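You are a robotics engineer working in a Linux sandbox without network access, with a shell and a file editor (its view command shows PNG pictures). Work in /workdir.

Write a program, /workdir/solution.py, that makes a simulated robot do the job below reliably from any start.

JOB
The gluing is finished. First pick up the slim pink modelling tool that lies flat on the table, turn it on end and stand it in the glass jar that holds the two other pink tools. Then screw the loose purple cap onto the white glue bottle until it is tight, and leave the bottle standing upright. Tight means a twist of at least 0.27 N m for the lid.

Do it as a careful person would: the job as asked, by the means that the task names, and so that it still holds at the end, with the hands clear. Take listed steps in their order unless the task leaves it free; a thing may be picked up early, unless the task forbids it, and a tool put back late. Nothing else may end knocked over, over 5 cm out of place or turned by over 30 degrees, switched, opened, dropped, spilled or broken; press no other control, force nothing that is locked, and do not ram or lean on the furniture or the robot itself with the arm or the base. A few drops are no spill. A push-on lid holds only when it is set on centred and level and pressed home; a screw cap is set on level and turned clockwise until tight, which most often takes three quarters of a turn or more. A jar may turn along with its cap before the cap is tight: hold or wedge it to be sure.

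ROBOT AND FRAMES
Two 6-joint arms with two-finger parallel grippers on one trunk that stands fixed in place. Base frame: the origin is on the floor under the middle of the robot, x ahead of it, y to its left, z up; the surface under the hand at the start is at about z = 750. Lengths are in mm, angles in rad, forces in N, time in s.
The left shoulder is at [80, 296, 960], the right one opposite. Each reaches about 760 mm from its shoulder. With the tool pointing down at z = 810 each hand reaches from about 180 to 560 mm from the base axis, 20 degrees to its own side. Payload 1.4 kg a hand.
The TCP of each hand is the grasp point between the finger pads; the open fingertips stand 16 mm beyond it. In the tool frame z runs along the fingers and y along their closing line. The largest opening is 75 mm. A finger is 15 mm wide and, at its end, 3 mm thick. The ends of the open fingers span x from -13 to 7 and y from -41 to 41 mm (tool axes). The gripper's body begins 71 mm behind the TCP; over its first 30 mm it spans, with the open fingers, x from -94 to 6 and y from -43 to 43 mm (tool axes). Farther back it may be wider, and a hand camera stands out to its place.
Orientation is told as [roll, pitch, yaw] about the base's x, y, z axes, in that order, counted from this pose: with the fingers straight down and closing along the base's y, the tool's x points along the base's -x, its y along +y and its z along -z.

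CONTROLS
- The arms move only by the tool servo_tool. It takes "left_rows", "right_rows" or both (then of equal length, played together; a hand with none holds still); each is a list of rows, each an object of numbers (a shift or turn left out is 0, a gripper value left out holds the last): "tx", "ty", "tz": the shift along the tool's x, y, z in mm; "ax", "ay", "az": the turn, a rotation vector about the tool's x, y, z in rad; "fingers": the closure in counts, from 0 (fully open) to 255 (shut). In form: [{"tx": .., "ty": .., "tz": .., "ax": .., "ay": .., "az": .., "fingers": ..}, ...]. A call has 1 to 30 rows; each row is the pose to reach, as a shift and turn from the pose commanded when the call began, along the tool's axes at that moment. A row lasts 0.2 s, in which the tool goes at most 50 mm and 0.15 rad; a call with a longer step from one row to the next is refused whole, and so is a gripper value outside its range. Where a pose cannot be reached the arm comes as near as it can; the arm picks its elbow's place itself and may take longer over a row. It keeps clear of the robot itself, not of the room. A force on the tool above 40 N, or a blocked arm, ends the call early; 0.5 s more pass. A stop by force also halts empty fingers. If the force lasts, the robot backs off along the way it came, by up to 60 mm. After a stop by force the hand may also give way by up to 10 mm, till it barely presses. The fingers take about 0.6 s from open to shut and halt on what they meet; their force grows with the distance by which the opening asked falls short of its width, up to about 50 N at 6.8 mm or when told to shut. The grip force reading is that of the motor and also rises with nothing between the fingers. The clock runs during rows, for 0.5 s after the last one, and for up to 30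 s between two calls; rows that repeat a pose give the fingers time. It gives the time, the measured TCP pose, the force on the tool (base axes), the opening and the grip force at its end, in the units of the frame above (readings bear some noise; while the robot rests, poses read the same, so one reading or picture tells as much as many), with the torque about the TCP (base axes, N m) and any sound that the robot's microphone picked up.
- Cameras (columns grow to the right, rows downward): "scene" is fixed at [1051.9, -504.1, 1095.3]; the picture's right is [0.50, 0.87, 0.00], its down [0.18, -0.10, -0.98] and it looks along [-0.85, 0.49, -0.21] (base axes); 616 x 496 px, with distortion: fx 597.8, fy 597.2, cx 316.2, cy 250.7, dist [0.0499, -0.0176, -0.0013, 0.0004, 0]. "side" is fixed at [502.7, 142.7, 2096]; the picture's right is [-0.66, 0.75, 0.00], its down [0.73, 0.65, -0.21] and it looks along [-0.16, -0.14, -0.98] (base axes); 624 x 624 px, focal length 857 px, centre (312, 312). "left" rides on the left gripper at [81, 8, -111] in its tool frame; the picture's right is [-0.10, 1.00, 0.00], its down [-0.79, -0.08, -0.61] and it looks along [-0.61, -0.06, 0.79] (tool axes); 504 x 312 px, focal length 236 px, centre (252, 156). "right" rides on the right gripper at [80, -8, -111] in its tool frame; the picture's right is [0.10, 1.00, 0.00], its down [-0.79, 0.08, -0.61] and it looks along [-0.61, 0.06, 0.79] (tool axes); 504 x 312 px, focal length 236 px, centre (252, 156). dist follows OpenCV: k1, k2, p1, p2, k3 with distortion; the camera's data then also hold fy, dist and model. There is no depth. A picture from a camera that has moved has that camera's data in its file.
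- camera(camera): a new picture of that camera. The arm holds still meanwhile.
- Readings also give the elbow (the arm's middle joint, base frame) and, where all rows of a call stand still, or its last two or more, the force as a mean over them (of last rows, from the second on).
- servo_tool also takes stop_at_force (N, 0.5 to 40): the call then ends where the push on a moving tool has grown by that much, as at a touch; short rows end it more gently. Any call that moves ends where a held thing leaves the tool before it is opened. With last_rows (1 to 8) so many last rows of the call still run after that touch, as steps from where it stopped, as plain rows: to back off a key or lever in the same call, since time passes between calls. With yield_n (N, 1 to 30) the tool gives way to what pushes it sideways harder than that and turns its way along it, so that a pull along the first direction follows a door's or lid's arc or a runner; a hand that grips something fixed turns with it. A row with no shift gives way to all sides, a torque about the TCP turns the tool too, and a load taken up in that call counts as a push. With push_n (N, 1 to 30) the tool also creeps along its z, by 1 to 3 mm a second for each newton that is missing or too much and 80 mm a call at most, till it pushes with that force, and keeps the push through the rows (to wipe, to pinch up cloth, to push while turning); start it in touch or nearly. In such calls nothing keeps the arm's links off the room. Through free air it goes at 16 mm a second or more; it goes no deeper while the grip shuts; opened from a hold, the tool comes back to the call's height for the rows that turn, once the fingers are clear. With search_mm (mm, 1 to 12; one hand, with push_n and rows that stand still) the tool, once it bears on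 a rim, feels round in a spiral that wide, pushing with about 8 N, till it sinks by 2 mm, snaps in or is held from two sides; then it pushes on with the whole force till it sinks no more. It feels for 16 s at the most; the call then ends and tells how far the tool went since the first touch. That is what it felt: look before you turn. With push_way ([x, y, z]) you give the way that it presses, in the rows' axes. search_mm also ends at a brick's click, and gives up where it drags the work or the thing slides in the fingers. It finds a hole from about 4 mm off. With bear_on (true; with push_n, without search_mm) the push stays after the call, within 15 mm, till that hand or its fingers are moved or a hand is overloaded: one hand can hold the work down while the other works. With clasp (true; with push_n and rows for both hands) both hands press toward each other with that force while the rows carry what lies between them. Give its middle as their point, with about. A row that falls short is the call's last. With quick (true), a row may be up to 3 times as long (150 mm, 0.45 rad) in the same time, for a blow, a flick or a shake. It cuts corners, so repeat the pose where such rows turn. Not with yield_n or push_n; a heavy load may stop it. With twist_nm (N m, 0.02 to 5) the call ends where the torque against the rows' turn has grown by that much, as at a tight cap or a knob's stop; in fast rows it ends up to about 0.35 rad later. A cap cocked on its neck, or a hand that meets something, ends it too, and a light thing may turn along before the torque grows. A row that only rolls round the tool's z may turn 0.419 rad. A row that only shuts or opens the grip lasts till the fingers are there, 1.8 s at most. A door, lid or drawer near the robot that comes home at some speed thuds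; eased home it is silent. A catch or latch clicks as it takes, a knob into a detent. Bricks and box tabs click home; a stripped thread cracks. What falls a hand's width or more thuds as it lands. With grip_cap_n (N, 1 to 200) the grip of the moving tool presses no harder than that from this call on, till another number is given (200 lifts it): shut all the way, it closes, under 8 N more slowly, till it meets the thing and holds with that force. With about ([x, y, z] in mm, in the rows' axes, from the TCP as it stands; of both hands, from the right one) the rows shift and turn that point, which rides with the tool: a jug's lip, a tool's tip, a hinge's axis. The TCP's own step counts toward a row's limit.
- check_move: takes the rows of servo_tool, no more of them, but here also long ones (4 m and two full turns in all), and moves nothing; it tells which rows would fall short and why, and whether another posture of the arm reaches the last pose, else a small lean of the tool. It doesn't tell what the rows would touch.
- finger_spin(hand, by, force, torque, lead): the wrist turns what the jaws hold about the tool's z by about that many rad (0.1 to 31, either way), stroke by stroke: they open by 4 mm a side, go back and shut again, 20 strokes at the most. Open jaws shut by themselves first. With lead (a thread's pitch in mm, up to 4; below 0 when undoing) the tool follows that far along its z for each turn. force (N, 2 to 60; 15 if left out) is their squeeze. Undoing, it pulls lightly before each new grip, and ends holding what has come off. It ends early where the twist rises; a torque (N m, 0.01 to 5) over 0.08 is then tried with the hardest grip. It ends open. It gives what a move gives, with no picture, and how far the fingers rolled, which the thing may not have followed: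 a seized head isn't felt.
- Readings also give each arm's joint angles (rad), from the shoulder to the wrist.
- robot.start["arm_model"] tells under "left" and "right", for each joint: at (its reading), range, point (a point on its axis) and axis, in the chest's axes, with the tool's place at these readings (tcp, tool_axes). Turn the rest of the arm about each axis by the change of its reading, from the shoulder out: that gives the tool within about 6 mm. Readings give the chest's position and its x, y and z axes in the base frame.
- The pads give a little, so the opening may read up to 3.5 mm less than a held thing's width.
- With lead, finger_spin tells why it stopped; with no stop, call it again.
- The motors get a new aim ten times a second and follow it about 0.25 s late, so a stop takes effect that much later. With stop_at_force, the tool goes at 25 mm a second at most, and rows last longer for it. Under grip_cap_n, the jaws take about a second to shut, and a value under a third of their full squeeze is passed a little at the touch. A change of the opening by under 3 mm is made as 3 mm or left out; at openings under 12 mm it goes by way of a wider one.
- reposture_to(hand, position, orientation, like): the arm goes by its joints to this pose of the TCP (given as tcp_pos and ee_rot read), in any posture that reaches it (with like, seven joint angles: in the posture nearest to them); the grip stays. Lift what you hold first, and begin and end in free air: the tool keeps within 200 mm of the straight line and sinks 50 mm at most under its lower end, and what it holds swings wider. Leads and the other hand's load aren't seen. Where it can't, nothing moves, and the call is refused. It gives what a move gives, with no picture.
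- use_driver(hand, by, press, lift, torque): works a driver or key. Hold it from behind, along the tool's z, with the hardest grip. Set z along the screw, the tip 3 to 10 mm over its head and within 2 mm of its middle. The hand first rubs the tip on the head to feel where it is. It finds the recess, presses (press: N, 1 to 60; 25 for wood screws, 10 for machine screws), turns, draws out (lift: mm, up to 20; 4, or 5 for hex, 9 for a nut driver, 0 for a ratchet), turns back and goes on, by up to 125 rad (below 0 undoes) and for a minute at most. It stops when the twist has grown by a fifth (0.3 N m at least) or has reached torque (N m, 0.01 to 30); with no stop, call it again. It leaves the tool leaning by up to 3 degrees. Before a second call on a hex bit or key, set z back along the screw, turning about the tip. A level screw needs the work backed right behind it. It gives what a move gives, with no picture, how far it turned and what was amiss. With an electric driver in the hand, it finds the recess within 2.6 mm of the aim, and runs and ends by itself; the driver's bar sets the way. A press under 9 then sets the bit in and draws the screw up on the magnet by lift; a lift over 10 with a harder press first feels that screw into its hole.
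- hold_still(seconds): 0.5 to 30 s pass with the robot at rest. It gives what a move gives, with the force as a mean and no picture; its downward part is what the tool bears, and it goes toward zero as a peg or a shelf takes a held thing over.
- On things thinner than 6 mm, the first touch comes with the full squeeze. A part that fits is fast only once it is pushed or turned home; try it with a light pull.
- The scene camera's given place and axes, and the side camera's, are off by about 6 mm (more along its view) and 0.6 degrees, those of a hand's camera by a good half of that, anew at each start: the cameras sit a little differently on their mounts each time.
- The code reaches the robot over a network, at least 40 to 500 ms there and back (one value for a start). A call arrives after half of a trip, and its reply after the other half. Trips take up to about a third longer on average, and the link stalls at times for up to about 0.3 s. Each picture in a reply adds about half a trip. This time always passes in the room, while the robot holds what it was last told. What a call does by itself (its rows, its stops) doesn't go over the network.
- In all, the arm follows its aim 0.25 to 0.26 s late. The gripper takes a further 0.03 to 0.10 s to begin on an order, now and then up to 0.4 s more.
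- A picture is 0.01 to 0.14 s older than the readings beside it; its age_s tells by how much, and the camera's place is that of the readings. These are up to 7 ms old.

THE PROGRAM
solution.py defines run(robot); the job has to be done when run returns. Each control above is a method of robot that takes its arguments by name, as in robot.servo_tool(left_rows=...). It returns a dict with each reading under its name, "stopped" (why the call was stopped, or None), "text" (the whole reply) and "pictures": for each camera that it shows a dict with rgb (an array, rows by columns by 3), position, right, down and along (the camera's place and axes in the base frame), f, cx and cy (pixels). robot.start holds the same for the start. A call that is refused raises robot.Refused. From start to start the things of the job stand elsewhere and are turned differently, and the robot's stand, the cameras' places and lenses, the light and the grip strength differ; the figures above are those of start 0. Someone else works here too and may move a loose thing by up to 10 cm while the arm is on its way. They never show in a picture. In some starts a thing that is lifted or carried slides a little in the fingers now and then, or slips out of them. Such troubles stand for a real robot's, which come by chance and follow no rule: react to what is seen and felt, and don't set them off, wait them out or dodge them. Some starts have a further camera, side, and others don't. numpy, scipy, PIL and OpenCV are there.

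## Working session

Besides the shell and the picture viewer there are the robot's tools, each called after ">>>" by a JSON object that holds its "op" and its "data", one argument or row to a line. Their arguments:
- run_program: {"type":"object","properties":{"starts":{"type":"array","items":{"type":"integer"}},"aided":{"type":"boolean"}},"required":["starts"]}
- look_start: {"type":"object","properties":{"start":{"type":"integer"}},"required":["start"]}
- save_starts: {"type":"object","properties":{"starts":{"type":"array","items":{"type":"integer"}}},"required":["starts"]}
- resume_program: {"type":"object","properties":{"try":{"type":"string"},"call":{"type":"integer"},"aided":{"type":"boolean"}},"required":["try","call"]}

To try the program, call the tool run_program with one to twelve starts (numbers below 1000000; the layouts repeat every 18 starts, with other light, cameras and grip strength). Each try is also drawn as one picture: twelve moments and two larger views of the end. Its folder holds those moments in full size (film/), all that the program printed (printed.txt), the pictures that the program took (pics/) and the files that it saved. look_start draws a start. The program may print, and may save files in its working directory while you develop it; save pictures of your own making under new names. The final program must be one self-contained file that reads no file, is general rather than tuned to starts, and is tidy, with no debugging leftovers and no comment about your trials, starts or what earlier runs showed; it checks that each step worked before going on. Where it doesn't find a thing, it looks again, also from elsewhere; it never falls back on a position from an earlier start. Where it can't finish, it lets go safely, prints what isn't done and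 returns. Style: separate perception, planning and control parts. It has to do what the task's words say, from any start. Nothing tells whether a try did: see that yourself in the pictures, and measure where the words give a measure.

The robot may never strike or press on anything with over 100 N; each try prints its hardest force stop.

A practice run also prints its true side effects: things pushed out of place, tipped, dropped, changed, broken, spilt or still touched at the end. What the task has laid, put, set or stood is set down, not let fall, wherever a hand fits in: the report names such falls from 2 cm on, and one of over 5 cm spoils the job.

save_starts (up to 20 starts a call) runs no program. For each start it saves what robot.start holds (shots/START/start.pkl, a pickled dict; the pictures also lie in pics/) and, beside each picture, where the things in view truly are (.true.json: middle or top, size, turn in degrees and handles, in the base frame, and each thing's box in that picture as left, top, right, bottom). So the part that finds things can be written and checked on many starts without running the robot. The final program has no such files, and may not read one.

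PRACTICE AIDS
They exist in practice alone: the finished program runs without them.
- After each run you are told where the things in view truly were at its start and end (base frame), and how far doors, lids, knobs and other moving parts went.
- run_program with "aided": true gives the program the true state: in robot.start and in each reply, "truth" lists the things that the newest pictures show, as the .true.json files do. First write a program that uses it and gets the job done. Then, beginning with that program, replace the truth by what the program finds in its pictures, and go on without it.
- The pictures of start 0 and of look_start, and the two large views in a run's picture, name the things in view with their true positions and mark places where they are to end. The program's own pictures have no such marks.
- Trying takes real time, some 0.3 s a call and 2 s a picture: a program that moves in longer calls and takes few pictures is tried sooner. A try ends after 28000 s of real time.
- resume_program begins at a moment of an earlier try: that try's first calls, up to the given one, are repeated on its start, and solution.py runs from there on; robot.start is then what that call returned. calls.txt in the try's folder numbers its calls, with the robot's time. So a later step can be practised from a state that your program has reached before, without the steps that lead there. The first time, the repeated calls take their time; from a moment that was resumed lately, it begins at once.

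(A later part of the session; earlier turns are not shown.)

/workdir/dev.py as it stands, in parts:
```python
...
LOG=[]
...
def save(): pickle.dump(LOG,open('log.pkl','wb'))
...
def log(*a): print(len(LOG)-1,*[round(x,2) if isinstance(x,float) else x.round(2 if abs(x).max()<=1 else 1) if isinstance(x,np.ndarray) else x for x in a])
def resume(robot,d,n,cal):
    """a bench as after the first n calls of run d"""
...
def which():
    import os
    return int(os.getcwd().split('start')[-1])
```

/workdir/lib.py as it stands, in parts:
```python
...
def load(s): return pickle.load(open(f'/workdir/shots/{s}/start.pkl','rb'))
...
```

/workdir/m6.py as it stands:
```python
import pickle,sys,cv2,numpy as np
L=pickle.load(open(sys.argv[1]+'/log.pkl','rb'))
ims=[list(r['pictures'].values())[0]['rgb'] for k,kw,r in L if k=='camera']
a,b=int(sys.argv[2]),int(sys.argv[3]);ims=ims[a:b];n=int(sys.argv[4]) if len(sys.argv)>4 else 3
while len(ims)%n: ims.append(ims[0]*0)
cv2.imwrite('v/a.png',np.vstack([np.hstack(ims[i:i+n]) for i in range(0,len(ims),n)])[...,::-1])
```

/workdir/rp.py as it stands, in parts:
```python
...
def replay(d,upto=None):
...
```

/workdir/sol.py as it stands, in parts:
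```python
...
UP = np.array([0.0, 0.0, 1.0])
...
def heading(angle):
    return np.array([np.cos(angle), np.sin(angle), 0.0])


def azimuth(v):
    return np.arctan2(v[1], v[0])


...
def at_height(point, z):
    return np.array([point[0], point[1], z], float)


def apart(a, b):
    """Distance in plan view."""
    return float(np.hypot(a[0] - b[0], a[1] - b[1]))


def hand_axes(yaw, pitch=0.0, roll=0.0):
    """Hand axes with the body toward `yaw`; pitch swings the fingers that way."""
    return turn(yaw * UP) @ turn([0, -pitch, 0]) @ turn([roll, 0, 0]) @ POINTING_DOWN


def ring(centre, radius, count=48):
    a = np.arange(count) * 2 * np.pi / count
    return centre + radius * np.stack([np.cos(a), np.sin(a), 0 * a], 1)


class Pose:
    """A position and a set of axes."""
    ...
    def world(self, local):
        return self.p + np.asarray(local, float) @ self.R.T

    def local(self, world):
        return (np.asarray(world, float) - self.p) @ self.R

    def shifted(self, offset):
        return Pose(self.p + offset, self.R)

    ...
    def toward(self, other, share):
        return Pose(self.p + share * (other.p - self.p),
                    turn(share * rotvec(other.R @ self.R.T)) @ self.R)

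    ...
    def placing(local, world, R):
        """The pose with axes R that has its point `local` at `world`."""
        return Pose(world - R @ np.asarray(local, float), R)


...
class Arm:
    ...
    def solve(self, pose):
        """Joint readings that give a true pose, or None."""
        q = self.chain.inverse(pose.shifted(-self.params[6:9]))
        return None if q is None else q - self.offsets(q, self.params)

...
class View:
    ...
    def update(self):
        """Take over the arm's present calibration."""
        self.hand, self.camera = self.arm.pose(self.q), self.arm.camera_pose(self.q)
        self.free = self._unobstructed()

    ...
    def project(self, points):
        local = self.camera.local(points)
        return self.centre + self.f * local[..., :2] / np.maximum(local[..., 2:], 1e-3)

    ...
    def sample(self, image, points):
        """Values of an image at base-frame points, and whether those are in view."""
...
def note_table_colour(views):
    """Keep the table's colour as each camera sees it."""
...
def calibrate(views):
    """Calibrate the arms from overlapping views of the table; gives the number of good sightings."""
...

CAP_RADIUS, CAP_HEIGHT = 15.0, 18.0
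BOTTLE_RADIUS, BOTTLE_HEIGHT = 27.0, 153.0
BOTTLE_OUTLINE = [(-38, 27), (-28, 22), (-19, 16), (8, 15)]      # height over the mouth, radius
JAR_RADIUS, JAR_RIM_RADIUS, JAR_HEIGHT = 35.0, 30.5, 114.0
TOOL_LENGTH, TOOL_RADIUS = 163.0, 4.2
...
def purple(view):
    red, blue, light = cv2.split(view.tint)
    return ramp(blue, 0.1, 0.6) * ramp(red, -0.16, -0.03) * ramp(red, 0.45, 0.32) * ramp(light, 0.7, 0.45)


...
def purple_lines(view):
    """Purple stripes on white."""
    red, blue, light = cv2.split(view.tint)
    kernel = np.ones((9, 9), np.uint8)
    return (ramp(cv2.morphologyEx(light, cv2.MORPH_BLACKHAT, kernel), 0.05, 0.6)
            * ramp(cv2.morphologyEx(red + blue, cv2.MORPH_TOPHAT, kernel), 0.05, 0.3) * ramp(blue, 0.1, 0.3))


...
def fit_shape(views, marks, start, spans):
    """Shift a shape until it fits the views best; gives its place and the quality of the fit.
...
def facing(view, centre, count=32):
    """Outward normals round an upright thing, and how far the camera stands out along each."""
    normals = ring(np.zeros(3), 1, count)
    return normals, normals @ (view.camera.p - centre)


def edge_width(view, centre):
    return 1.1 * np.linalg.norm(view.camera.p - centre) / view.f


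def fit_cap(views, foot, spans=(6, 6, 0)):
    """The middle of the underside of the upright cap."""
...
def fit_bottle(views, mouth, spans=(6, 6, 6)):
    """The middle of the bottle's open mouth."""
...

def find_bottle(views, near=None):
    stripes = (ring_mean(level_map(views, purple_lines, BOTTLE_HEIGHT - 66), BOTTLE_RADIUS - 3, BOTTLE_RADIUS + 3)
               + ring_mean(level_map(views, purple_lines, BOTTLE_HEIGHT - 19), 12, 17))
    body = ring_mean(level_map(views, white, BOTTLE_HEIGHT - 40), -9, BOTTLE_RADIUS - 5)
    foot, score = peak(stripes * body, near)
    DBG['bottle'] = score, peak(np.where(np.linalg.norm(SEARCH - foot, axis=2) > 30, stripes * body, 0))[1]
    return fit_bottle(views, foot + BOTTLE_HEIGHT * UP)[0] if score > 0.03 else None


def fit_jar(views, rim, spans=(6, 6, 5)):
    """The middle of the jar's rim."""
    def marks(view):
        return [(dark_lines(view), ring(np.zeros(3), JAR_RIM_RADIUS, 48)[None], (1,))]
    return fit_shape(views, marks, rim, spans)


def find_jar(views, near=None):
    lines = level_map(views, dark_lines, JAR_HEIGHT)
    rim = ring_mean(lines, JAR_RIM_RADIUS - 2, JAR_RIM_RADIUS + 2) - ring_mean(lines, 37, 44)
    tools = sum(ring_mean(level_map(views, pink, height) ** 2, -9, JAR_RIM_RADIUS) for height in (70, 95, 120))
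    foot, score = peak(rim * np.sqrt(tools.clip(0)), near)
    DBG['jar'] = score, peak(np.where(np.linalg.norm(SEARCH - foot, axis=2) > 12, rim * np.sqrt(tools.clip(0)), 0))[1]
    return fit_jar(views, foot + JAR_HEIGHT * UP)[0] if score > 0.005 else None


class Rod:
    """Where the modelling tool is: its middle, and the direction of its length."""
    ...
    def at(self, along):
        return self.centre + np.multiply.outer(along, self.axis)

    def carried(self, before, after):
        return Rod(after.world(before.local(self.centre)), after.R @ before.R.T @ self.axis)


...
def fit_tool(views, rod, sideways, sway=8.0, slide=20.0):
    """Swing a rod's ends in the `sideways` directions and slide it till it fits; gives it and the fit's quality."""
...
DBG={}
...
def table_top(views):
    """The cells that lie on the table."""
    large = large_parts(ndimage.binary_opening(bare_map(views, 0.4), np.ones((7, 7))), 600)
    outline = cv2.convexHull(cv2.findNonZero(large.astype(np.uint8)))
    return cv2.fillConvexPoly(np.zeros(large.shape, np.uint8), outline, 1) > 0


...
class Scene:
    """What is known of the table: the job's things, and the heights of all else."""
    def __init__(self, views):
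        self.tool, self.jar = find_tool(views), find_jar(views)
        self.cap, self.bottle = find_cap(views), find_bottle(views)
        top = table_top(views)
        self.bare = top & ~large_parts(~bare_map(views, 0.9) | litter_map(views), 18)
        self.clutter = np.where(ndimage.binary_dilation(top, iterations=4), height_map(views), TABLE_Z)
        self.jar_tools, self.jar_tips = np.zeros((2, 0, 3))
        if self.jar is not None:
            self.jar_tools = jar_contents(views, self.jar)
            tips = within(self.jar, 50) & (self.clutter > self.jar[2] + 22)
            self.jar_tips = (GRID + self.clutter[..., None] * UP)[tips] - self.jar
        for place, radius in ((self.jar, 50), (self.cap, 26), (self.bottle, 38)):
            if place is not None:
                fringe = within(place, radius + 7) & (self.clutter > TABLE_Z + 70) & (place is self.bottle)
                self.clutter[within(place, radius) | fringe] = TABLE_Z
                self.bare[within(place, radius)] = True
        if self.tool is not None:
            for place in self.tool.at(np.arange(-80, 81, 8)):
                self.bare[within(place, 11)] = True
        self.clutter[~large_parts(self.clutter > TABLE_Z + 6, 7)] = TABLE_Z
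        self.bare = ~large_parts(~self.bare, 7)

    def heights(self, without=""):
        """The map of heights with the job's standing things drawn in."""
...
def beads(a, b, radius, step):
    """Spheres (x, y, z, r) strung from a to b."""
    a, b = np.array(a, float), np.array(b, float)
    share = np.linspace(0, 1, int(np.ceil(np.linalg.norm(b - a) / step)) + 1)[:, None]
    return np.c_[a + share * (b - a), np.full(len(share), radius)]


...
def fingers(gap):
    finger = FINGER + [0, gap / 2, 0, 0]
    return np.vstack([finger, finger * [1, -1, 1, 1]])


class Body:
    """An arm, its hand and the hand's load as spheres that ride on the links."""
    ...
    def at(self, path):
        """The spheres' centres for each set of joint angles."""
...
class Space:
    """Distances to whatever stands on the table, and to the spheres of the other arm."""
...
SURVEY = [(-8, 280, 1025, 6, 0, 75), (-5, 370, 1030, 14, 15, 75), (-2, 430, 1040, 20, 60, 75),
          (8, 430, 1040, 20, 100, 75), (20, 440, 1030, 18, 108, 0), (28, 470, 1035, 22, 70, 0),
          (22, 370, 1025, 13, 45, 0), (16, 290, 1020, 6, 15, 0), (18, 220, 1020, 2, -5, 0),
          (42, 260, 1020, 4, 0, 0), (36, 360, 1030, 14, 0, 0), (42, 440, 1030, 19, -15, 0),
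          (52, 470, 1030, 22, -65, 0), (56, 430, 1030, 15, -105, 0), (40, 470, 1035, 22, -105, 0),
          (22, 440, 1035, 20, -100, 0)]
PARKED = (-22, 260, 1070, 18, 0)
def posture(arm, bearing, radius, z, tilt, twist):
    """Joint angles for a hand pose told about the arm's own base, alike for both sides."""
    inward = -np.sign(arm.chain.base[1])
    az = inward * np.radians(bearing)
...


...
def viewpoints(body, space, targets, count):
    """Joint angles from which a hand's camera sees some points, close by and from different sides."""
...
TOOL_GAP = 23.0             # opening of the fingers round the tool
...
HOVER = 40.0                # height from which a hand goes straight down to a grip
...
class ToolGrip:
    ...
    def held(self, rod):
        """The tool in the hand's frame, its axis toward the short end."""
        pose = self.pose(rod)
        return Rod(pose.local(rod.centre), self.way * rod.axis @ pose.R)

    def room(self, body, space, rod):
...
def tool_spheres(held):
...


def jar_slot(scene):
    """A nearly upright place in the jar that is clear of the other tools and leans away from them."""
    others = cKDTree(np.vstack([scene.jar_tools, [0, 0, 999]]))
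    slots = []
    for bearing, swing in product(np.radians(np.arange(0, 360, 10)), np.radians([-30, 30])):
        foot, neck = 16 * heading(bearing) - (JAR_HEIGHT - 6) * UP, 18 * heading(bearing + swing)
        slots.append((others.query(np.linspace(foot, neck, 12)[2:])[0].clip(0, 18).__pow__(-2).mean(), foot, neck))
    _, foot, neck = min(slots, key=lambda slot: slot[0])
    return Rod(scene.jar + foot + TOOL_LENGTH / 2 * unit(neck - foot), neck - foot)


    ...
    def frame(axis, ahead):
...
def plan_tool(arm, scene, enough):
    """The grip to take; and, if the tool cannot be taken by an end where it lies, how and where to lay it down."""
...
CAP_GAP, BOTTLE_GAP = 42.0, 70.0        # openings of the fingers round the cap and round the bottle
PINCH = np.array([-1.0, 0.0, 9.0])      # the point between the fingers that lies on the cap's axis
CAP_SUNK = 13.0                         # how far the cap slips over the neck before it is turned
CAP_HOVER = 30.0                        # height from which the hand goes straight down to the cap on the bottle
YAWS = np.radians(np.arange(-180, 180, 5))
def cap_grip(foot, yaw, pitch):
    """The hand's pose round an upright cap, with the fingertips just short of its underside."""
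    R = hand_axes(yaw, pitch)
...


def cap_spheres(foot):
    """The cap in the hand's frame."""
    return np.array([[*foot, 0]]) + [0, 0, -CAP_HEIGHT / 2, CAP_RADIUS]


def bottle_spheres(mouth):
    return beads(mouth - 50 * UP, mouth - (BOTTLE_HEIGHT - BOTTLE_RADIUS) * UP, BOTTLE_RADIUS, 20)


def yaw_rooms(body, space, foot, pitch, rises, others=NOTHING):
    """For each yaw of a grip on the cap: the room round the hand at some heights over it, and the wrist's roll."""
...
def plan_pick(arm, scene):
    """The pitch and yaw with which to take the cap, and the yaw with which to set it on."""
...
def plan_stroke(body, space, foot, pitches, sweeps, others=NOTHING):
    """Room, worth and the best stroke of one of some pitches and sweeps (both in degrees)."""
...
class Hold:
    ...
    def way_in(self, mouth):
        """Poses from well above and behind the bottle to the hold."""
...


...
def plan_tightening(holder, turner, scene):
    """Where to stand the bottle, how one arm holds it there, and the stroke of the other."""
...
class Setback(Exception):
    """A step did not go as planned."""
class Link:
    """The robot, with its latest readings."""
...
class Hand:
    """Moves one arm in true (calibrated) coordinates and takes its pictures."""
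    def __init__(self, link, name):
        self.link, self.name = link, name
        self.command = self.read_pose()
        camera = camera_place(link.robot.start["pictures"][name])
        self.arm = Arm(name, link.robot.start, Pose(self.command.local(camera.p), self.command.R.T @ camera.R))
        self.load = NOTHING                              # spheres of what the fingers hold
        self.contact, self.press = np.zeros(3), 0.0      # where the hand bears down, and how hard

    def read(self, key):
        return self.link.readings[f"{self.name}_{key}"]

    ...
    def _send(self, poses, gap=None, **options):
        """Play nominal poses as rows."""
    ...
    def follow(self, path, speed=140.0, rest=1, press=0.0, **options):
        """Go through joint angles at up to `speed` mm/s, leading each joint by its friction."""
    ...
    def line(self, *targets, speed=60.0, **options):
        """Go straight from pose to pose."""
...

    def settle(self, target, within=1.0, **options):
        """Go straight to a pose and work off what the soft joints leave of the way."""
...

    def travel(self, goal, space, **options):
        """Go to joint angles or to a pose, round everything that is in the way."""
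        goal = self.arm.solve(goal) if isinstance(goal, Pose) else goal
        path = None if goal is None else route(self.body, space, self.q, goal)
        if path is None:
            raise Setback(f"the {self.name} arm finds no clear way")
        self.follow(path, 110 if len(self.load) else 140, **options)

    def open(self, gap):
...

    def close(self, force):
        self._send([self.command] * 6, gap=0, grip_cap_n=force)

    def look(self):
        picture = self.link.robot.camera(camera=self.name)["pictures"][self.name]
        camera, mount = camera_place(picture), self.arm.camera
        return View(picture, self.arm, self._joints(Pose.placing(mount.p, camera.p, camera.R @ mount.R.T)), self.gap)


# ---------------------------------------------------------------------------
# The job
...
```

```bash
cd /workdir && python3 - <<'E'
p='src/40_control.py';s=open(p).read()
s=s.replace("""        self.contact, self.press = np.zeros(3), 0.0      # where the hand bears down, and how hard
""","""        self.contact, self.press = np.zeros(3), 0.0      # where the hand bears down, and how hard
        self.way_out = []                                # poses that lead out of a tight place
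""")
s=s.replace('''    def travel(self, goal, space, **options):
        """Go to joint angles or to a pose, round everything that is in the way."""
''','''    def touch_down(self, target, beyond):
        """Go down to a pose and at most `beyond` mm on, till the hand bears lightly on something."""
        for depth in np.arange(3, beyond + 1, 3):
            self.line(target.shifted(-depth * UP), speed=25, rest=2)
            if self.pose.p[2] > target.p[2] - depth + 2.3:
                break

    def withdraw(self):
        poses, self.way_out = self.way_out, []
        if poses:
            self.line(*poses)

    def travel(self, goal, space, **options):
        """Go to joint angles or to a pose, round everything that is in the way."""
        self.withdraw()
''')
s=s.replace('''    def close(self, force):
        self._send([self.command] * 6, gap=0, grip_cap_n=force)
''','''    def close(self, force):
        self._send([self.command] * 6, gap=0, grip_cap_n=force)

    def holds(self, width):
        return -4 < self.gap - width < 3

    def check_grip(self, width, thing):
        if not self.holds(width):
            raise Setback(f"the {thing} is not in the {self.name} hand")
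''')
open(p,'w').write(s)

p='src/22_things.py';s=open(p).read()
s=s.replace('''def find_bottle(views''','''def fit_capped(views, mouth, spans=(6, 6, 4)):
    """The same with the cap on."""
    def marks(view):
        normals, out = facing(view, mouth)
        lift, width = (np.where(out > CAP_RADIUS, 0, CAP_HEIGHT)[:, None] - CAP_SUNK) * UP, edge_width(view, mouth)
        return [(purple(view), np.array([normals * (CAP_RADIUS + d) + lift for d in (-width, width)]), (1, -1)),
                (purple_lines(view), normals[None, out > 60] * BOTTLE_RADIUS - 66 * UP, (1,))]
    return fit_shape(views, marks, mouth, spans)


def is_capped(views, mouth):
    top = ring(mouth + (CAP_HEIGHT - CAP_SUNK) * UP, CAP_RADIUS / 2)[None]
    values, seen = map(np.array, zip(*(view.sample(purple(view), top) for view in views)))
    return (values * seen).sum() > 0.5 * seen.sum()


def find_bottle(views''')
s=s.replace("""    return fit_bottle(views, foot + BOTTLE_HEIGHT * UP)[0] if score > 0.03 else None""","""    mouth = foot + BOTTLE_HEIGHT * UP
    return (fit_capped if is_capped(views, mouth) else fit_bottle)(views, mouth)[0] if score > 0.05 else None""")
s=s.replace("if score > 0.005 else","if score > 0.04 else")
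s=s.replace("CAP_RADIUS, CAP_HEIGHT = 15.0, 18.0\n","CAP_RADIUS, CAP_HEIGHT = 15.0, 18.0\nCAP_SUNK = 14.0                                                  # how far the cap goes down over the neck\n")
open(p,'w').write(s)
p='src/37_capplans.py';s=open(p).read()
s=s.replace("CAP_SUNK = 13.0                         # how far the cap slips over the neck before it is turned\n","")
s=s.replace('''def cap_spheres(foot):
    """The cap in the hand's frame."""
    return np.array([[*foot, 0]]) + [0, 0, -CAP_HEIGHT / 2, CAP_RADIUS]


def bottle_spheres(mouth):
    return beads(mouth - 50 * UP, mouth - (BOTTLE_HEIGHT - BOTTLE_RADIUS) * UP, BOTTLE_RADIUS, 20)


''','')
open(p,'w').write(s)
p='src/25_scene.py';s=open(p).read()
s=s.replace("""        top = table_top(views)
""","""        self.capped = self.bottle is not None and is_capped(views, self.bottle)
        top = table_top(views)
""")
open(p,'w').write(s)
E
cat > src/50_job.py <<'E'
# ---------------------------------------------------------------------------
# Control: the job
# ---------------------------------------------------------------------------

ATTEMPTS = 6
RUNNING_PRESS = 22.0        # N on the cap, which keeps the bottle from turning with it at first
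SEATED_TWIST = 0.15         # N m at which the cap has run down
TIGHT_TWIST = 0.46          # N m, with a margin for the friction in the readings


def need(thing, complaint):
    if thing is None or thing is False:
        raise Setback(complaint)
    return thing


def sure(fit, least, thing):
    """The result of a fit, if its quality is good enough."""
    found, quality = fit
    log('  fit', thing, float(quality))
    return need(found if quality > least else None, f"the {thing} is not seen where it should be")


class Bench:
    """Both hands, and what they know of the table."""

    def __init__(self, robot):
        self.link = Link(robot)
        self.left, self.right = Hand(self.link, "left"), Hand(self.link, "right")
        self.scene = None

    def space(self, hand, without=""):
        other = self.left if hand is self.right else self.right
        return Space(self.scene.heights(without), other.spheres)

    def rise(self):
        for hand in (self.right, self.left):
            base = hand.arm.chain.base
            drawn_in = Pose(at_height(base + 240 * heading(azimuth(hand.pose.p - base)), 1020), hand.pose.R)
            hand.follow([hand.arm.solve(drawn_in), posture(hand.arm, *PARKED)])

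    def park(self, hand):
        hand.travel(posture(hand.arm, *PARKED), self.space(hand))

    def survey(self):
        """Look at the whole table with both hands, from and back to where they park."""
        views = []
        for hand in (self.right, self.left):
            for *stance, gap in SURVEY:
                hand.follow([posture(hand.arm, *stance)], gap=gap, rest=2)
                views.append(hand.look())
            hand.follow([posture(hand.arm, *PARKED)])
        if self.scene is None:
            need(calibrate(views) > 400, "the hands' pictures do not agree")
        self.scene = Scene(views)

    def look_at(self, hand, targets, count):
        """Views of some points from several sides."""
        space, views = self.space(hand), []
        for q in viewpoints(hand.body, space, targets, count):
            hand.travel(q, space, rest=2)
            views.append(hand.look())
        return views


class ToolStep:
    """The right hand stands the modelling tool in the jar; the left hand watches."""

    goal = "the modelling tool does not stand in the jar"

    def __init__(self, bench):
        self.bench, self.hand = bench, bench.right
        self.held = self.origin = None
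        self.released = False

    def done(self):
        return self.released and self.bench.scene.tool is None

    def attempt(self):
        scene = self.bench.scene
        need(scene.tool, "the tool is not found")
        need(scene.jar, "the jar is not found")
        self.released = False
        for enough in (6, 0, -3):
            grip, relay = plan_tool(self.hand.arm, scene, enough)
            log('plan', np.array(DBG['plan']), grip and np.r_[grip.way, grip.along, np.degrees([grip.pitch, grip.roll])], relay and relay[1].centre - scene.tool.centre)
            drift = self.take(need(grip, "there is no room to take the tool"))
            if relay is None:
                return self.insert()
            grip, place = relay
            self.lay(grip, Rod(place.centre + drift, place.axis))
        raise Setback("there is no room to take the tool by an end")

    def let_go(self):
        if len(self.hand.load) and self.hand.holds(2 * TOOL_RADIUS):
            self.lay(*self.origin)
        self.hand.open(TOOL_GAP)

    def take(self, grip):
        """Pick the tool up; gives how far from its place on the map this hand saw it."""
        hand, scene = self.hand, self.bench.scene
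        mapped = scene.tool
        hand.travel(grip.pose(mapped, HOVER), self.bench.space(hand), gap=TOOL_GAP)
        for rise in (HOVER, 18):
            hand.settle(grip.pose(scene.tool, rise), 2.5)
            scene.tool = sure(fit_tool([hand.look()], scene.tool, [np.cross(UP, scene.tool.axis)], 10, 15), 0.78, "tool")
            hand.way_out = [grip.pose(scene.tool, HOVER)]
        hand.settle(grip.pose(scene.tool, 10), 1.5)
        hand.touch_down(grip.pose(scene.tool), 12)
        log('down', hand.pose.p - grip.pose(scene.tool).p, hand.read('wrist_force'))
        hand.close(30)
        log('closed', hand.gap, hand.pose.p - grip.pose(scene.tool).p)
        hand.check_grip(2 * TOOL_RADIUS, "tool")
        self.held, self.origin = grip.held(scene.tool), (grip, scene.tool)
        hand.load = tool_spheres(self.held)
        hand.withdraw()
        hand.check_grip(2 * TOOL_RADIUS, "tool")
        return scene.tool.centre - mapped.centre

    def lay(self, grip, place):
        hand = self.hand
        hand.travel(grip.pose(place, HOVER), self.bench.space(hand))
        hand.check_grip(2 * TOOL_RADIUS, "tool")
        hand.way_out = [grip.pose(place, HOVER)]
        hand.settle(grip.pose(place, 15), 2)
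        hand.touch_down(grip.pose(place), 12)
        hand.open(TOOL_GAP)
        hand.withdraw()
        self.bench.scene.tool = place

    def plan_insertion(self):
        scene = self.bench.scene
        room, poses = plan_insertion(self.hand.arm, self.space, scene, self.held, jar_slot(scene))
        log('insertion room', float(room))
        return need(poses if room > -4 else None, "there is no room at the jar")

    def insert(self):
        bench, hand, scene = self.bench, self.hand, self.bench.scene
        self.space = bench.space(hand)
        over, _, _ = self.plan_insertion()
        hand.travel(over, self.space)
        hand.settle(over, 2)
        pose = hand.pose
        rod = self.held.out_of(pose)
        views = bench.look_at(bench.left, [scene.jar, rod.centre - 15 * UP], 3)
        hand.check_grip(2 * TOOL_RADIUS, "tool")
        scene.jar = sure(fit_jar(views, scene.jar, (9, 9, 5)), 0.3, "jar")
        log('was', self.held.centre, self.held.axis)
        self.held = sure(fit_tool(views, rod, [pose.R[:, 2], pose.R[:, 1]], 18), 0.6, "tool").seen_from(pose)
        log('is', self.held.centre, self.held.axis)
        over, down, back = self.plan_insertion()
        hand.settle(over, 1.5)
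        hand.way_out = [over]
        hand.line(over.toward(down, 0.93), speed=35)
        hand.touch_down(down, 9)
        log('in', hand.pose.p - down.p, hand.read('wrist_force'), self.held.out_of(hand.pose).at(-81.5) - scene.jar)
        hand.check_grip(2 * TOOL_RADIUS, "tool")
        need(hand.pose.p[2] < down.p[2] + 12, "the tool does not go down in the jar")
        hand.open(TOOL_GAP + 8)
        hand.way_out, self.released = [back], True
E
cat > src/51_cap.py <<'E'
class CapStep:
    """The left hand screws the cap on; the right hand holds the bottle for the last of it."""

    goal = "the cap is not tight on the upright glue bottle"

    def __init__(self, bench):
        self.bench, self.hand, self.holder = bench, bench.left, bench.right
        self.foot = None                 # the cap's underside, in the hand's frame
        self.origin = None               # the pose in which the cap was taken
        self.home = None                 # where the bottle stood at first
        self.lifted = self.run_down = self.tight = False

    @property
    def scene(self):
        return self.bench.scene

    def done(self):
        return self.tight and self.scene.capped and apart(self.scene.bottle, self.home) < 25

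    def attempt(self):
        need(self.scene.bottle, "the glue bottle is not found")
        if not self.scene.capped:
            need(self.scene.cap, "the cap is not found")
            self.run_down = self.tight = False
            pitch, taking, setting = need(plan_pick(self.hand.arm, self.scene), "there is no room to take the cap")
            log('pick', np.degrees([pitch, taking, setting]))
            self.take(taking, pitch)
            self.home = self.scene.bottle
            self.set_on(setting, pitch)
        if not self.run_down:
            self.run()
        self.tighten()

    def let_go(self):
        hand = self.hand
        if self.lifted and hand.holds(2 * CAP_RADIUS):
            hand.touch_down(hand.pose, 24)
        elif len(hand.load) and hand.holds(2 * CAP_RADIUS):
            hand.travel(self.origin.shifted(HOVER * UP), self.bench.space(hand, "cap"))
            hand.way_out = [hand.pose]
            hand.touch_down(self.origin, 12)
        self.lifted = False
        hand.open(CAP_GAP)
        self.holder.open(BOTTLE_GAP)

    def take(self, yaw, pitch):
        hand, scene = self.hand, self.scene
        hand.travel(cap_grip(scene.cap + HOVER * UP, yaw, pitch), self.bench.space(hand), gap=CAP_GAP + 4)
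        for rise in (HOVER, 24):
            hand.settle(cap_grip(scene.cap + rise * UP, yaw, pitch), 2)
            scene.cap = sure(fit_cap([hand.look()], scene.cap, (8, 8, 0)), 0.3, "cap")
            log('cap', scene.cap)
        grip = cap_grip(scene.cap, yaw, pitch)
        hand.way_out = [grip.shifted(2 * HOVER * UP)]
        hand.settle(grip.shifted(20 * UP), 1)
        hand.touch_down(grip.shifted(-2 * UP), 12)
        table = hand.pose.p[2] - grip.p[2] + 2.5
        hand.settle(grip.shifted(table * UP), 1)
        hand.close(20)
        hand.check_grip(2 * CAP_RADIUS, "cap")
        self.origin = hand.pose
        self.foot = self.origin.local(scene.cap + table * UP) * [1, 0, 1]
        log('taken', table, hand.gap, self.foot)
        hand.load, scene.cap = np.array([[*PINCH, CAP_RADIUS + 2]]), None

    def set_on(self, yaw, pitch):
        hand, scene, R = self.hand, self.scene, hand_axes(yaw, pitch)

        def over(rise):
            return Pose.placing(self.foot, scene.bottle + rise * UP, R)

        hand.travel(over(22), self.bench.space(hand))
        hand.way_out = [over(22)]
        for _ in range(4):
            for rise in (18, 8):
                hand.settle(over(rise), 1.2)
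                hand.check_grip(2 * CAP_RADIUS, "cap")
                view = hand.look()
                seen = view.hand.local(sure(fit_cap([view], view.hand.world(self.foot), (5, 5, 0)), 0.2, "cap"))
                self.foot = seen
                if rise > 10:
                    scene.bottle = sure(fit_bottle([view], scene.bottle, (8, 8, 5)), 0.4, "bottle")
                log('over', self.foot, scene.bottle, truth('lid', 'glue'))
            hand.settle(over(4), 0.6)
            hand.touch_down(over(0), CAP_SUNK + 6)
            sunk = scene.bottle[2] - hand.pose.world(self.foot)[2]
            log('set', sunk, hand.pose.world(self.foot) - scene.bottle)
            if sunk > CAP_SUNK / 2:
                hand.settle(over(-sunk), 1)
                hand.open(CAP_GAP)
                scene.capped = True
                return
        raise Setback("the cap does not go over the neck")

    def seat(self):
        return self.scene.bottle - CAP_SUNK * UP

    def locate_bottle(self):
        self.scene.bottle = sure(fit_capped([self.hand.look()], self.scene.bottle), 0.3, "capped bottle")
        log('capped', self.scene.bottle, truth('lid', 'glue'))

    def reach_for_cap(self, stroke):
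        """Bring the open fingers round the cap on the bottle."""
        hand = self.hand
        hand.travel(stroke.pose(self.seat() + CAP_HOVER * UP), self.bench.space(hand), gap=CAP_GAP)
        for rise in (CAP_HOVER, 20):
            hand.settle(stroke.pose(self.seat() + rise * UP), 1.5)
            self.locate_bottle()
        hand.way_out = [stroke.pose(self.seat() + CAP_HOVER * UP)]

    def grip_cap(self, stroke, force):
        hand = self.hand
        hand.settle(stroke.pose(self.seat()), 0.8)
        hand.close(force)
        hand.check_grip(2 * CAP_RADIUS, "cap")

    def swing(self, stroke, start, end, **options):
        """Turn the hand round the cap from one angle of a stroke to another."""
        angles = np.linspace(start, end, 2 + int(abs(end - start) / 0.35))[1:]
        self.hand.line(*(stroke.pose(self.seat(), angle) for angle in angles), **options)

    def twist(self, hand):
        return hand.read("torque")[2]

    def run(self):
        """Run the cap down its thread, pressing on it so that the bottle stays put."""
        hand, total, stiff = self.hand, 0.0, 0
        space = self.bench.space(hand, "bottle")
        _, room, stroke = plan_stroke(Body(hand.arm, CAP_GAP), space, self.seat(), (0, -10, 10, -20, 20), (40, 60, 90, 120, 160))
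        need(room > -2, "there is no room to turn the cap")
        log('run', room, np.degrees([stroke.pitch, stroke.yaw, stroke.sweep]))
        self.reach_for_cap(stroke)
        hand.contact = PINCH
        while not self.run_down:
            self.grip_cap(stroke, 40)
            hand.line(stroke.pose(self.seat()), press=RUNNING_PRESS)
            angles, twists = np.linspace(0, stroke.sweep, 1 + int(stroke.sweep / 0.22)), []
            for start, end in zip(angles, angles[1:]):
                self.swing(stroke, start, end, press=RUNNING_PRESS)
                total, stiff = total + end - start, (stiff + 1) * (self.twist(hand) > SEATED_TWIST)
                twists.append(self.twist(hand))
                self.run_down = total > 3 * np.pi or total > np.pi and stiff > 1
                if self.run_down:
                    break
            log('twists', np.array(twists), hand.pose.p - stroke.pose(self.seat(), end).p, hand.read('wrist_force'))
            hand.line(stroke.pose(self.seat(), end))
            hand.open(CAP_GAP)
            self.swing(stroke, end, 0, speed=120)
            self.locate_bottle()

    def carry(self, stroke, place):
        """Lift the bottle a little by its cap and stand it elsewhere."""
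        hand, scene = self.hand, self.scene
        if apart(place, scene.bottle) < 5:
            return
        before = hand.pose
        self.lifted = True
        hand.settle(before.shifted(9 * UP), 1.5)
        hand.check_grip(2 * CAP_RADIUS, "cap")
        v = hand.look()
        log('lifted', hand.pose.p - before.p, fit_capped([v], scene.bottle + 5 * UP, (5, 5, 8)), scene.bottle, truth('lid', 'glue'))
        goal = before.shifted(at_height(place - scene.bottle, 0))
        hand.line(goal.shifted(9 * UP), speed=40)
        hand.settle(goal.shifted(6 * UP), 1.5)
        hand.touch_down(goal, 15)
        hand.settle(goal, 1)
        hand.check_grip(2 * CAP_RADIUS, "cap")
        self.lifted, scene.bottle = False, at_height(place, scene.bottle[2])
        hand.way_out = [stroke.pose(self.seat() + CAP_HOVER * UP)]
        hand.look()
        log('carried', hand.pose.p - goal.p, truth('lid', 'glue'))

    def hold_bottle(self, hold):
        holder, mouth = self.holder, self.scene.bottle
        way = hold.way_in(mouth)
        holder.travel(way[0], self.bench.space(holder), gap=BOTTLE_GAP)
        holder.way_out = way[:1]
        holder.line(*way[1:3])
        holder.settle(way[2], 2)
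        holder.look()
        holder.way_out = way[2::-1]
        holder.line(*way[3:], speed=40)
        holder.settle(way[-1], 1.5)
        holder.look()
        holder.close(200)
        log('held', holder.gap, holder.pose.p - way[-1].p, truth('lid', 'glue'))
        holder.check_grip(2 * BOTTLE_RADIUS, "bottle")

    def twist_tight(self, stroke):
        """One stroke; tells whether the cap resisted as a tight one does."""
        hand, twists = self.hand, []
        angles = np.linspace(0, stroke.sweep, 1 + int(stroke.sweep / 0.052))
        for start, end in zip(angles, angles[1:]):
            self.swing(stroke, start, end, rest=2)
            twists.append((self.twist(hand), -self.twist(self.holder)))
            if np.mean(twists[-1]) > TIGHT_TWIST:
                break
        hand.look()
        log('tw', ' '.join('%.2f/%.2f' % t for t in twists), truth('lid', 'glue'))
        hand.open(CAP_GAP)
        self.swing(stroke, end, 0)
        return np.mean(twists[-1]) > TIGHT_TWIST

    def tighten(self):
        bench, hand, scene = self.bench, self.hand, self.scene
        place, hold, stroke = need(plan_tightening(self.holder.arm, hand.arm, scene), "there is no room to hold the bottle")
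        log('tighten', place - scene.bottle, np.array(DBG['tight']), np.degrees([hold.yaw, stroke.pitch, stroke.yaw, stroke.sweep]))
        self.reach_for_cap(stroke)
        self.grip_cap(stroke, 200)
        if not self.tight:
            self.carry(stroke, place)
            self.hold_bottle(hold)
            for _ in range(int(4 * np.pi / stroke.sweep)):
                self.tight = self.twist_tight(stroke)
                self.grip_cap(stroke, 200)
                if self.tight:
                    break
            self.holder.open(BOTTLE_GAP)
            bench.park(self.holder)
        self.carry(stroke, self.home)
        hand.open(CAP_GAP)
        need(self.tight, "the cap does not come tight")


def carry_out(bench, step):
    """Try a step until a new look at the table shows it done."""
    for _ in range(ATTEMPTS):
        try:
            step.attempt()
        except Setback as setback:
            print("Setback:", setback)
            step.let_go()
        bench.park(bench.right)
        bench.park(bench.left)
        bench.survey()
        if step.done():
            return True
    return False


def run(robot):
    bench = Bench(robot)
    steps = [ToolStep(bench), CapStep(bench)]
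    try:
        bench.rise()
        bench.survey()
        while steps and carry_out(bench, steps[0]):
            steps.pop(0)
    except Setback as setback:
        print("Stopped:", setback)
    for step in steps:
        print("Not done:", step.goal)
E
python3 - <<'E'
p='/workdir/src/22_things.py';s=open(p).read()
s=s.replace('''    def carried(self, before, after):
        return Rod(after.world(before.local(self.centre)), after.R @ before.R.T @ self.axis)
''','''    def seen_from(self, pose):
        return Rod(pose.local(self.centre), self.axis @ pose.R)

    def out_of(self, pose):
        return Rod(pose.world(self.centre), pose.R @ self.axis)
''')
open(p,'w').write(s)
p='/workdir/src/36_toolplans.py';s=open(p).read()
s=s.replace('''        pose = self.pose(rod)
        return Rod(pose.local(rod.centre), self.way * rod.axis @ pose.R)
''','''        return Rod(rod.centre, self.way * rod.axis).seen_from(self.pose(rod))
''')
s=s.replace('''        slots.append((others.query(np.linspace(foot, neck, 12)[2:])[0].clip(0, 18).__pow__(-2).mean(), foot, neck))
    _, foot, neck = min(slots, key=lambda slot: slot[0])''','''        distances = others.query(np.linspace(foot, neck, 12)[2:])[0].clip(1, 18)
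        slots.append((np.mean(distances ** -2), foot, neck))
    _, foot, neck = min(slots, key=first)''')
open(p,'w').write(s)
E
cat >> dev.py <<'E'
def truth(*names):
    for k,kw,r in LOG[::-1]:
        if k=='camera':
            return ' '.join(f"{t['name'][:3]}{[round(x) for x in t.get('centre',t.get('top'))]}y{t.get('yaw',0):.0f}t{t.get('tilt')}".replace(' ','') for t in r.get('truth',[]) if any(n in t['name'] for n in names) and (t['name']=='lid' and t['size'][2]==18 or 'lid' not in t['name']))
E
cat > e7.py <<'E'
def run(robot):
  try:
    d='017_start%d'%which();B,V=resume(robot,d,68,d);T=ToolStep(B);T.attempt();B.park(B.right);B.look_at(B.left,[B.scene.jar],2);print(truth('tool'))
  finally: save()
E
sh build.sh; OMP_NUM_THREADS=1 python3 c19.py runs/017_start* >/dev/null; cat sol.py dev.py e7.py > solution.py
```

```text
(no output)
```

>>> {"op": "resume_program", "data": {
  "try": "017_start5",
  "call": 68,
  "aided": true
}}

```text
start 5: the program ran to its end; ended at 244 s after 54 calls; force stops 0; side effects: none; picture: runs/021_start5/film.png
truly, at the start (base frame, mm): spoon modelling tool middle [551.0, -103.0, 754.0], turned 78.0 degrees; tool jar top [590.0, 11.0, 756.0], turned 111.0 degrees; glue bottle middle [492.0, 168.0, 826.0], turned 6.0 degrees; paint brush middle [391.0, 144.0, 837.0], turned 90.0 degrees; paint brush middle [384.0, 101.0, 838.0], turned 91.0 degrees; paint brush middle [425.0, 116.0, 837.0], turned 90.0 degrees; brush cup middle [400.0, 120.0, 795.0], turned 90.0 degrees; banding wheel plate middle [435.0, 285.0, 800.0], turned to -0.0 degrees (shut 0.0, open 360.0); clear plastic bag middle [452.0, -282.0, 770.0]; banding wheel middle [435.0, 285.0, 770.0], turned 90.0 degrees; white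 clay ball middle [447.0, -306.0, 772.0]; lid middle [470.0, 60.0, 759.0], turned 90.0 degrees; toothpick middle [345.0, -35.0, 751.0], turned 88.0 degrees; lid middle [595.0, -260.0, 969.0], turned 130.0 degrees; magenta clay pendant middle [381.0, -55.0, 755.0], turned 108.0 degrees; pink booklet cover middle [380.0, -189.0, 753.0], turned to -0.0 degrees (shut 0.0, open 178.0)
truly, at the end (base frame, mm): spoon modelling tool middle [592.0, -1.0, 830.0], turned -7.0 degrees; tool jar top [590.0, 11.0, 756.0], turned 111.0 degrees; glue bottle middle [492.0, 168.0, 826.0], turned 6.0 degrees; paint brush middle [425.0, 116.0, 837.0], turned 90.0 degrees; paint brush middle [384.0, 101.0, 838.0], turned 91.0 degrees; cone modelling tool middle [593.0, 22.0, 825.0], turned 136.0 degrees; ball modelling tool middle [585.0, 14.0, 825.0], turned 125.0 degrees; paint brush middle [391.0, 144.0, 837.0], turned 90.0 degrees; glass tool jar middle [590.0, 11.0, 809.0], turned 111.0 degrees; yellow paint pot lid middle [585.0, 150.0, 779.0], turned 90.0 degrees; brush cup middle [400.0, 120.0, 795.0], turned 90.0 degrees; lid middle [470.0, 60.0, 759.0], turned 90.0 degrees; yellow paint pot middle [585.0, 150.0, 765.0], turned 90.0 degrees; red paint pot lid middle [612.0, 208.0, 779.0], turned 90.0 degrees; red paint pot middle [612.0, 208.0, 765.0], turned 90.0 degrees; blue paint pot lid middle [572.0, 262.0, 779.0], turned 90.0 degrees
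truly, parts that move: banding wheel plate turns from 0 (shut) to 360 (open) degrees: -0 at the start, -0 to -0 on the way, -0 at the end; pink booklet cover turns from 0 (shut) to 178 (open) degrees: -0 at the start, -0 to -0 on the way, -0 at the end; resin lamp drawer slides from 0 (shut) to 100 (open) mm: 0 at the start, 0 to 0 on the way, 0 at the end
68 plan [-2.1 10.1 40. ] [  1. -36.   0.  -6.] [-20. -70.   0.]
71   fit tool 0.95
74   fit tool 0.96
79 down [ 0.6 -0.7 -3.6] [3.6, 2.1, 1.7]
80 closed 7.9 [ 0.9 -0.3 -3.7]
87 plan [ 7.7  7.7 40. ] [  1.  36.  -3. -12.] None
90   fit tool 0.97
93   fit tool 0.97
96 down [-0.7 -0.8 -3.3] [-0.8, -1.3, 2.6]
97 closed 7.4 [ 0.7  0.9 -4.9]
98 insertion room 19.56
106   fit jar 0.55
106 was [34.4  0.3 15.5] [-1.   -0.   -0.05]
106   fit tool 0.89
106 is [46.8  0.9  9.4] [-0.99  0.08 -0.14]
106 insertion room 11.97
113 in [ 0.2  0.2 -7.1] [-3.5, -1.5, 2.4] [ -15.2    0.4 -115. ]
spo[592,-1,830]y-7t74 too[590,11,756]y111tNone con[593,22,825]y136t73 bal[585,14,825]y125t70 gla[590,11,809]y111t0
```

```bash
cd /workdir && cat > t13.py <<'E'
import pickle,sys,numpy as np
L=pickle.load(open(sys.argv[1]+'/log.pkl','rb'))
for n,(k,kw,r) in enumerate(L):
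    if k=='camera' and n>int(sys.argv[2]):
        print(n,kw['camera'],[(t['centre'],t.get('yaw'),t.get('tilt')) for t in r.get('truth',[]) if sys.argv[3] in t['name']])
E
python3 t13.py runs/021_start5 68 spoon; python3 m6.py runs/021_start5 32 42 3
cat > t14.py <<'E'
from rp import *
d='runs/021_start5';H,V,Lg=replay(d);C=pickle.load(open('runs/017_start5/cal.pkl','rb'))
for k in H: H[k].arm.params=C[k]
for v in V: v.update()
note_table_colour(V[:32]);S=pickle.load(open('runs/017_start5/scene.pkl','rb'));print(S.jar,S.tool.centre)
H2,_,_=replay(d,107);H2['right'].arm.params=C['right'];P=H2['right'].pose;print(P.world([46.8,.9,9.4]),P.world([34.4,.3,15.5]),P.p)
E
OMP_NUM_THREADS=1 python3 t14.py
```

```text
71 right [([551.0, -103.0, 754.0], 78.0, 0)]
74 right [([551.0, -103.0, 754.0], 78.0, 0)]
90 right [([529.0, -172.0, 754.0], 78.0, 0)]
93 right [([529.0, -172.0, 754.0], 78.0, 0)]
102 left [([564.0, -12.0, 971.0], -99.0, 94)]
104 left [([564.0, -12.0, 971.0], -99.0, 94)]
106 left [([564.0, -12.0, 971.0], -99.0, 94)]
119 left [([592.0, -1.0, 830.0], -7.0, 74)]
122 left [([592.0, -1.0, 830.0], -7.0, 74)]
[589.92  11.82 861.13] [ 550.11 -101.06  754.2 ]
[569.53  -8.75 950.46] [575.16  -5.89 962.76] [565.21 -17.94 997.11]
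```

View /workdir/v/a.png

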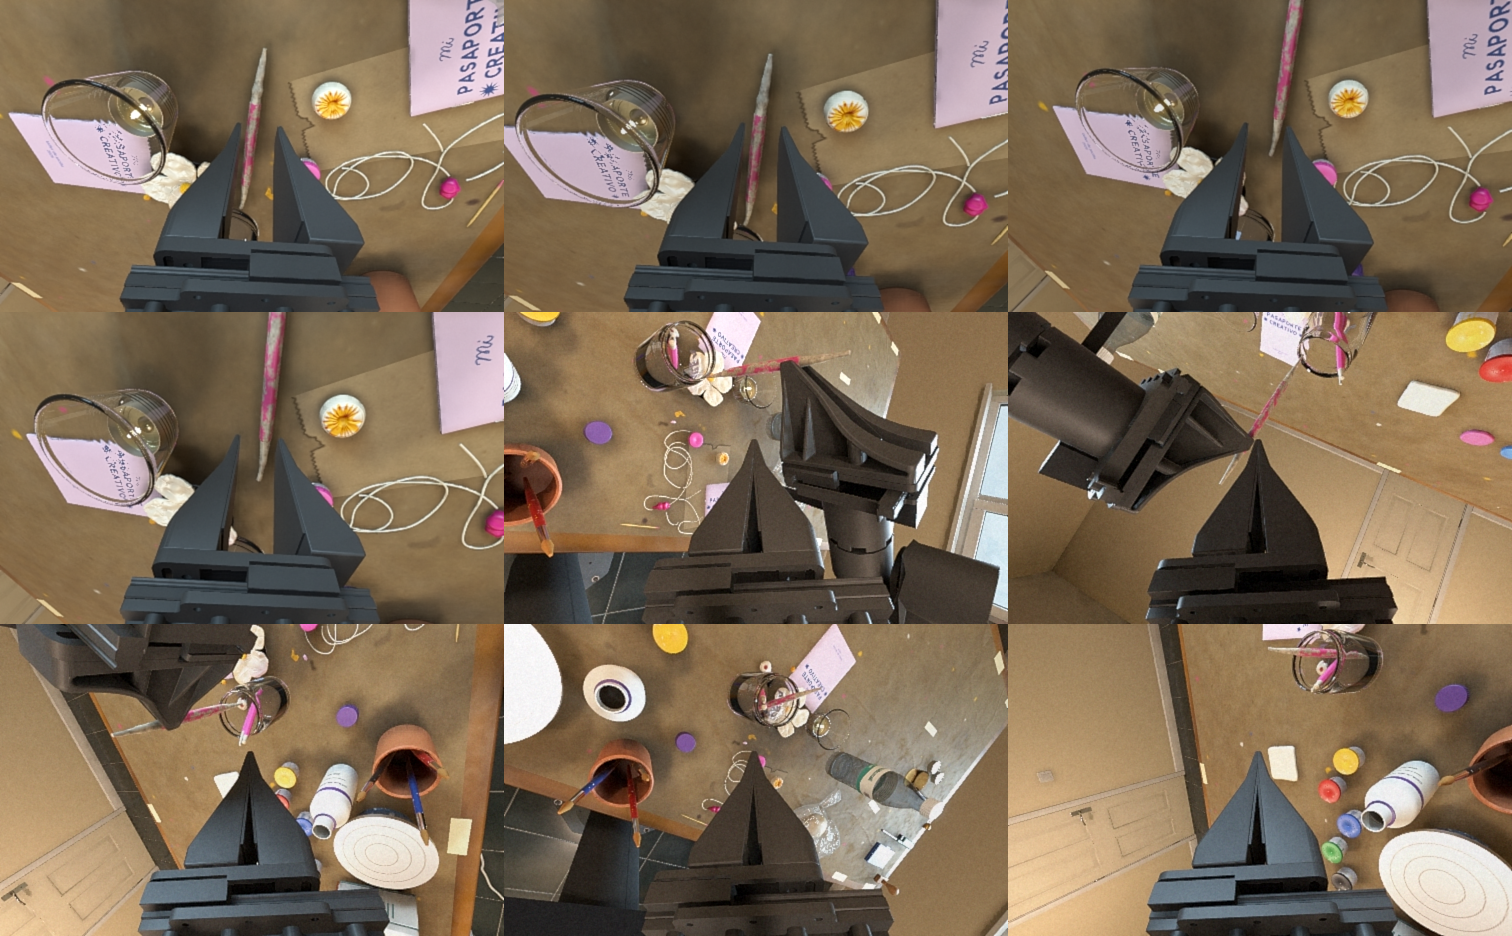

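```bash
cd /workdir && cat >> t14.py <<'E'
ims=[]
for v in V[36:39]:
    I=cv2.resize(v.rgb[...,::-1],None,fx=3,fy=3,interpolation=cv2.INTER_CUBIC);px=lambda p:tuple(int(x) for x in v.project(p)*3+1)
    for r,c in((Rod([46.8,.9,9.4],[-.99,.08,-.14]).out_of(P),(0,255,0)),(Rod([34.4,.3,15.5],[-1,0,-.05]).out_of(P),(255,255,0))):
        for a in(-81.5,-43,0,43,81.5): cv2.circle(I,px(r.at(a)),4,c,-1)
    cv2.circle(I,px(np.array([564,-12,971.])),5,(0,0,255),-1)
    for p in ring(np.array([590,11,864.]),30.5,16): cv2.circle(I,px(p),3,(0,0,255),-1)
    for p in P.world(fingers(8)[:,:3]): cv2.circle(I,px(p),1,(0,255,255),-1)
    c=np.array(px(np.array([570,-5,940.])));x0,y0=np.clip(c-280,0,[1512-560,936-560]);ims.append(I[y0:y0+560,x0:x0+560]);print(v.camera.p,np.degrees(v.q))
cv2.imwrite('v/a.png',np.hstack(ims))
E
OMP_NUM_THREADS=1 python3 t14.py
```

```text
[589.92  11.82 861.13] [ 550.11 -101.06  754.2 ]
[569.53  -8.75 950.46] [575.16  -5.89 962.76] [565.21 -17.94 997.11]
[ 478.37  112.48 1130.5 ] [  40.58   10.62  100.47   22.     96.84 -101.77]
[ 354.77   49.83 1057.57] [29.43 16.65 85.36 30.91 88.92 44.71]
[ 417.95  -24.69 1137.29] [ 27.97  25.23  68.77  58.55  89.34 108.56]
```

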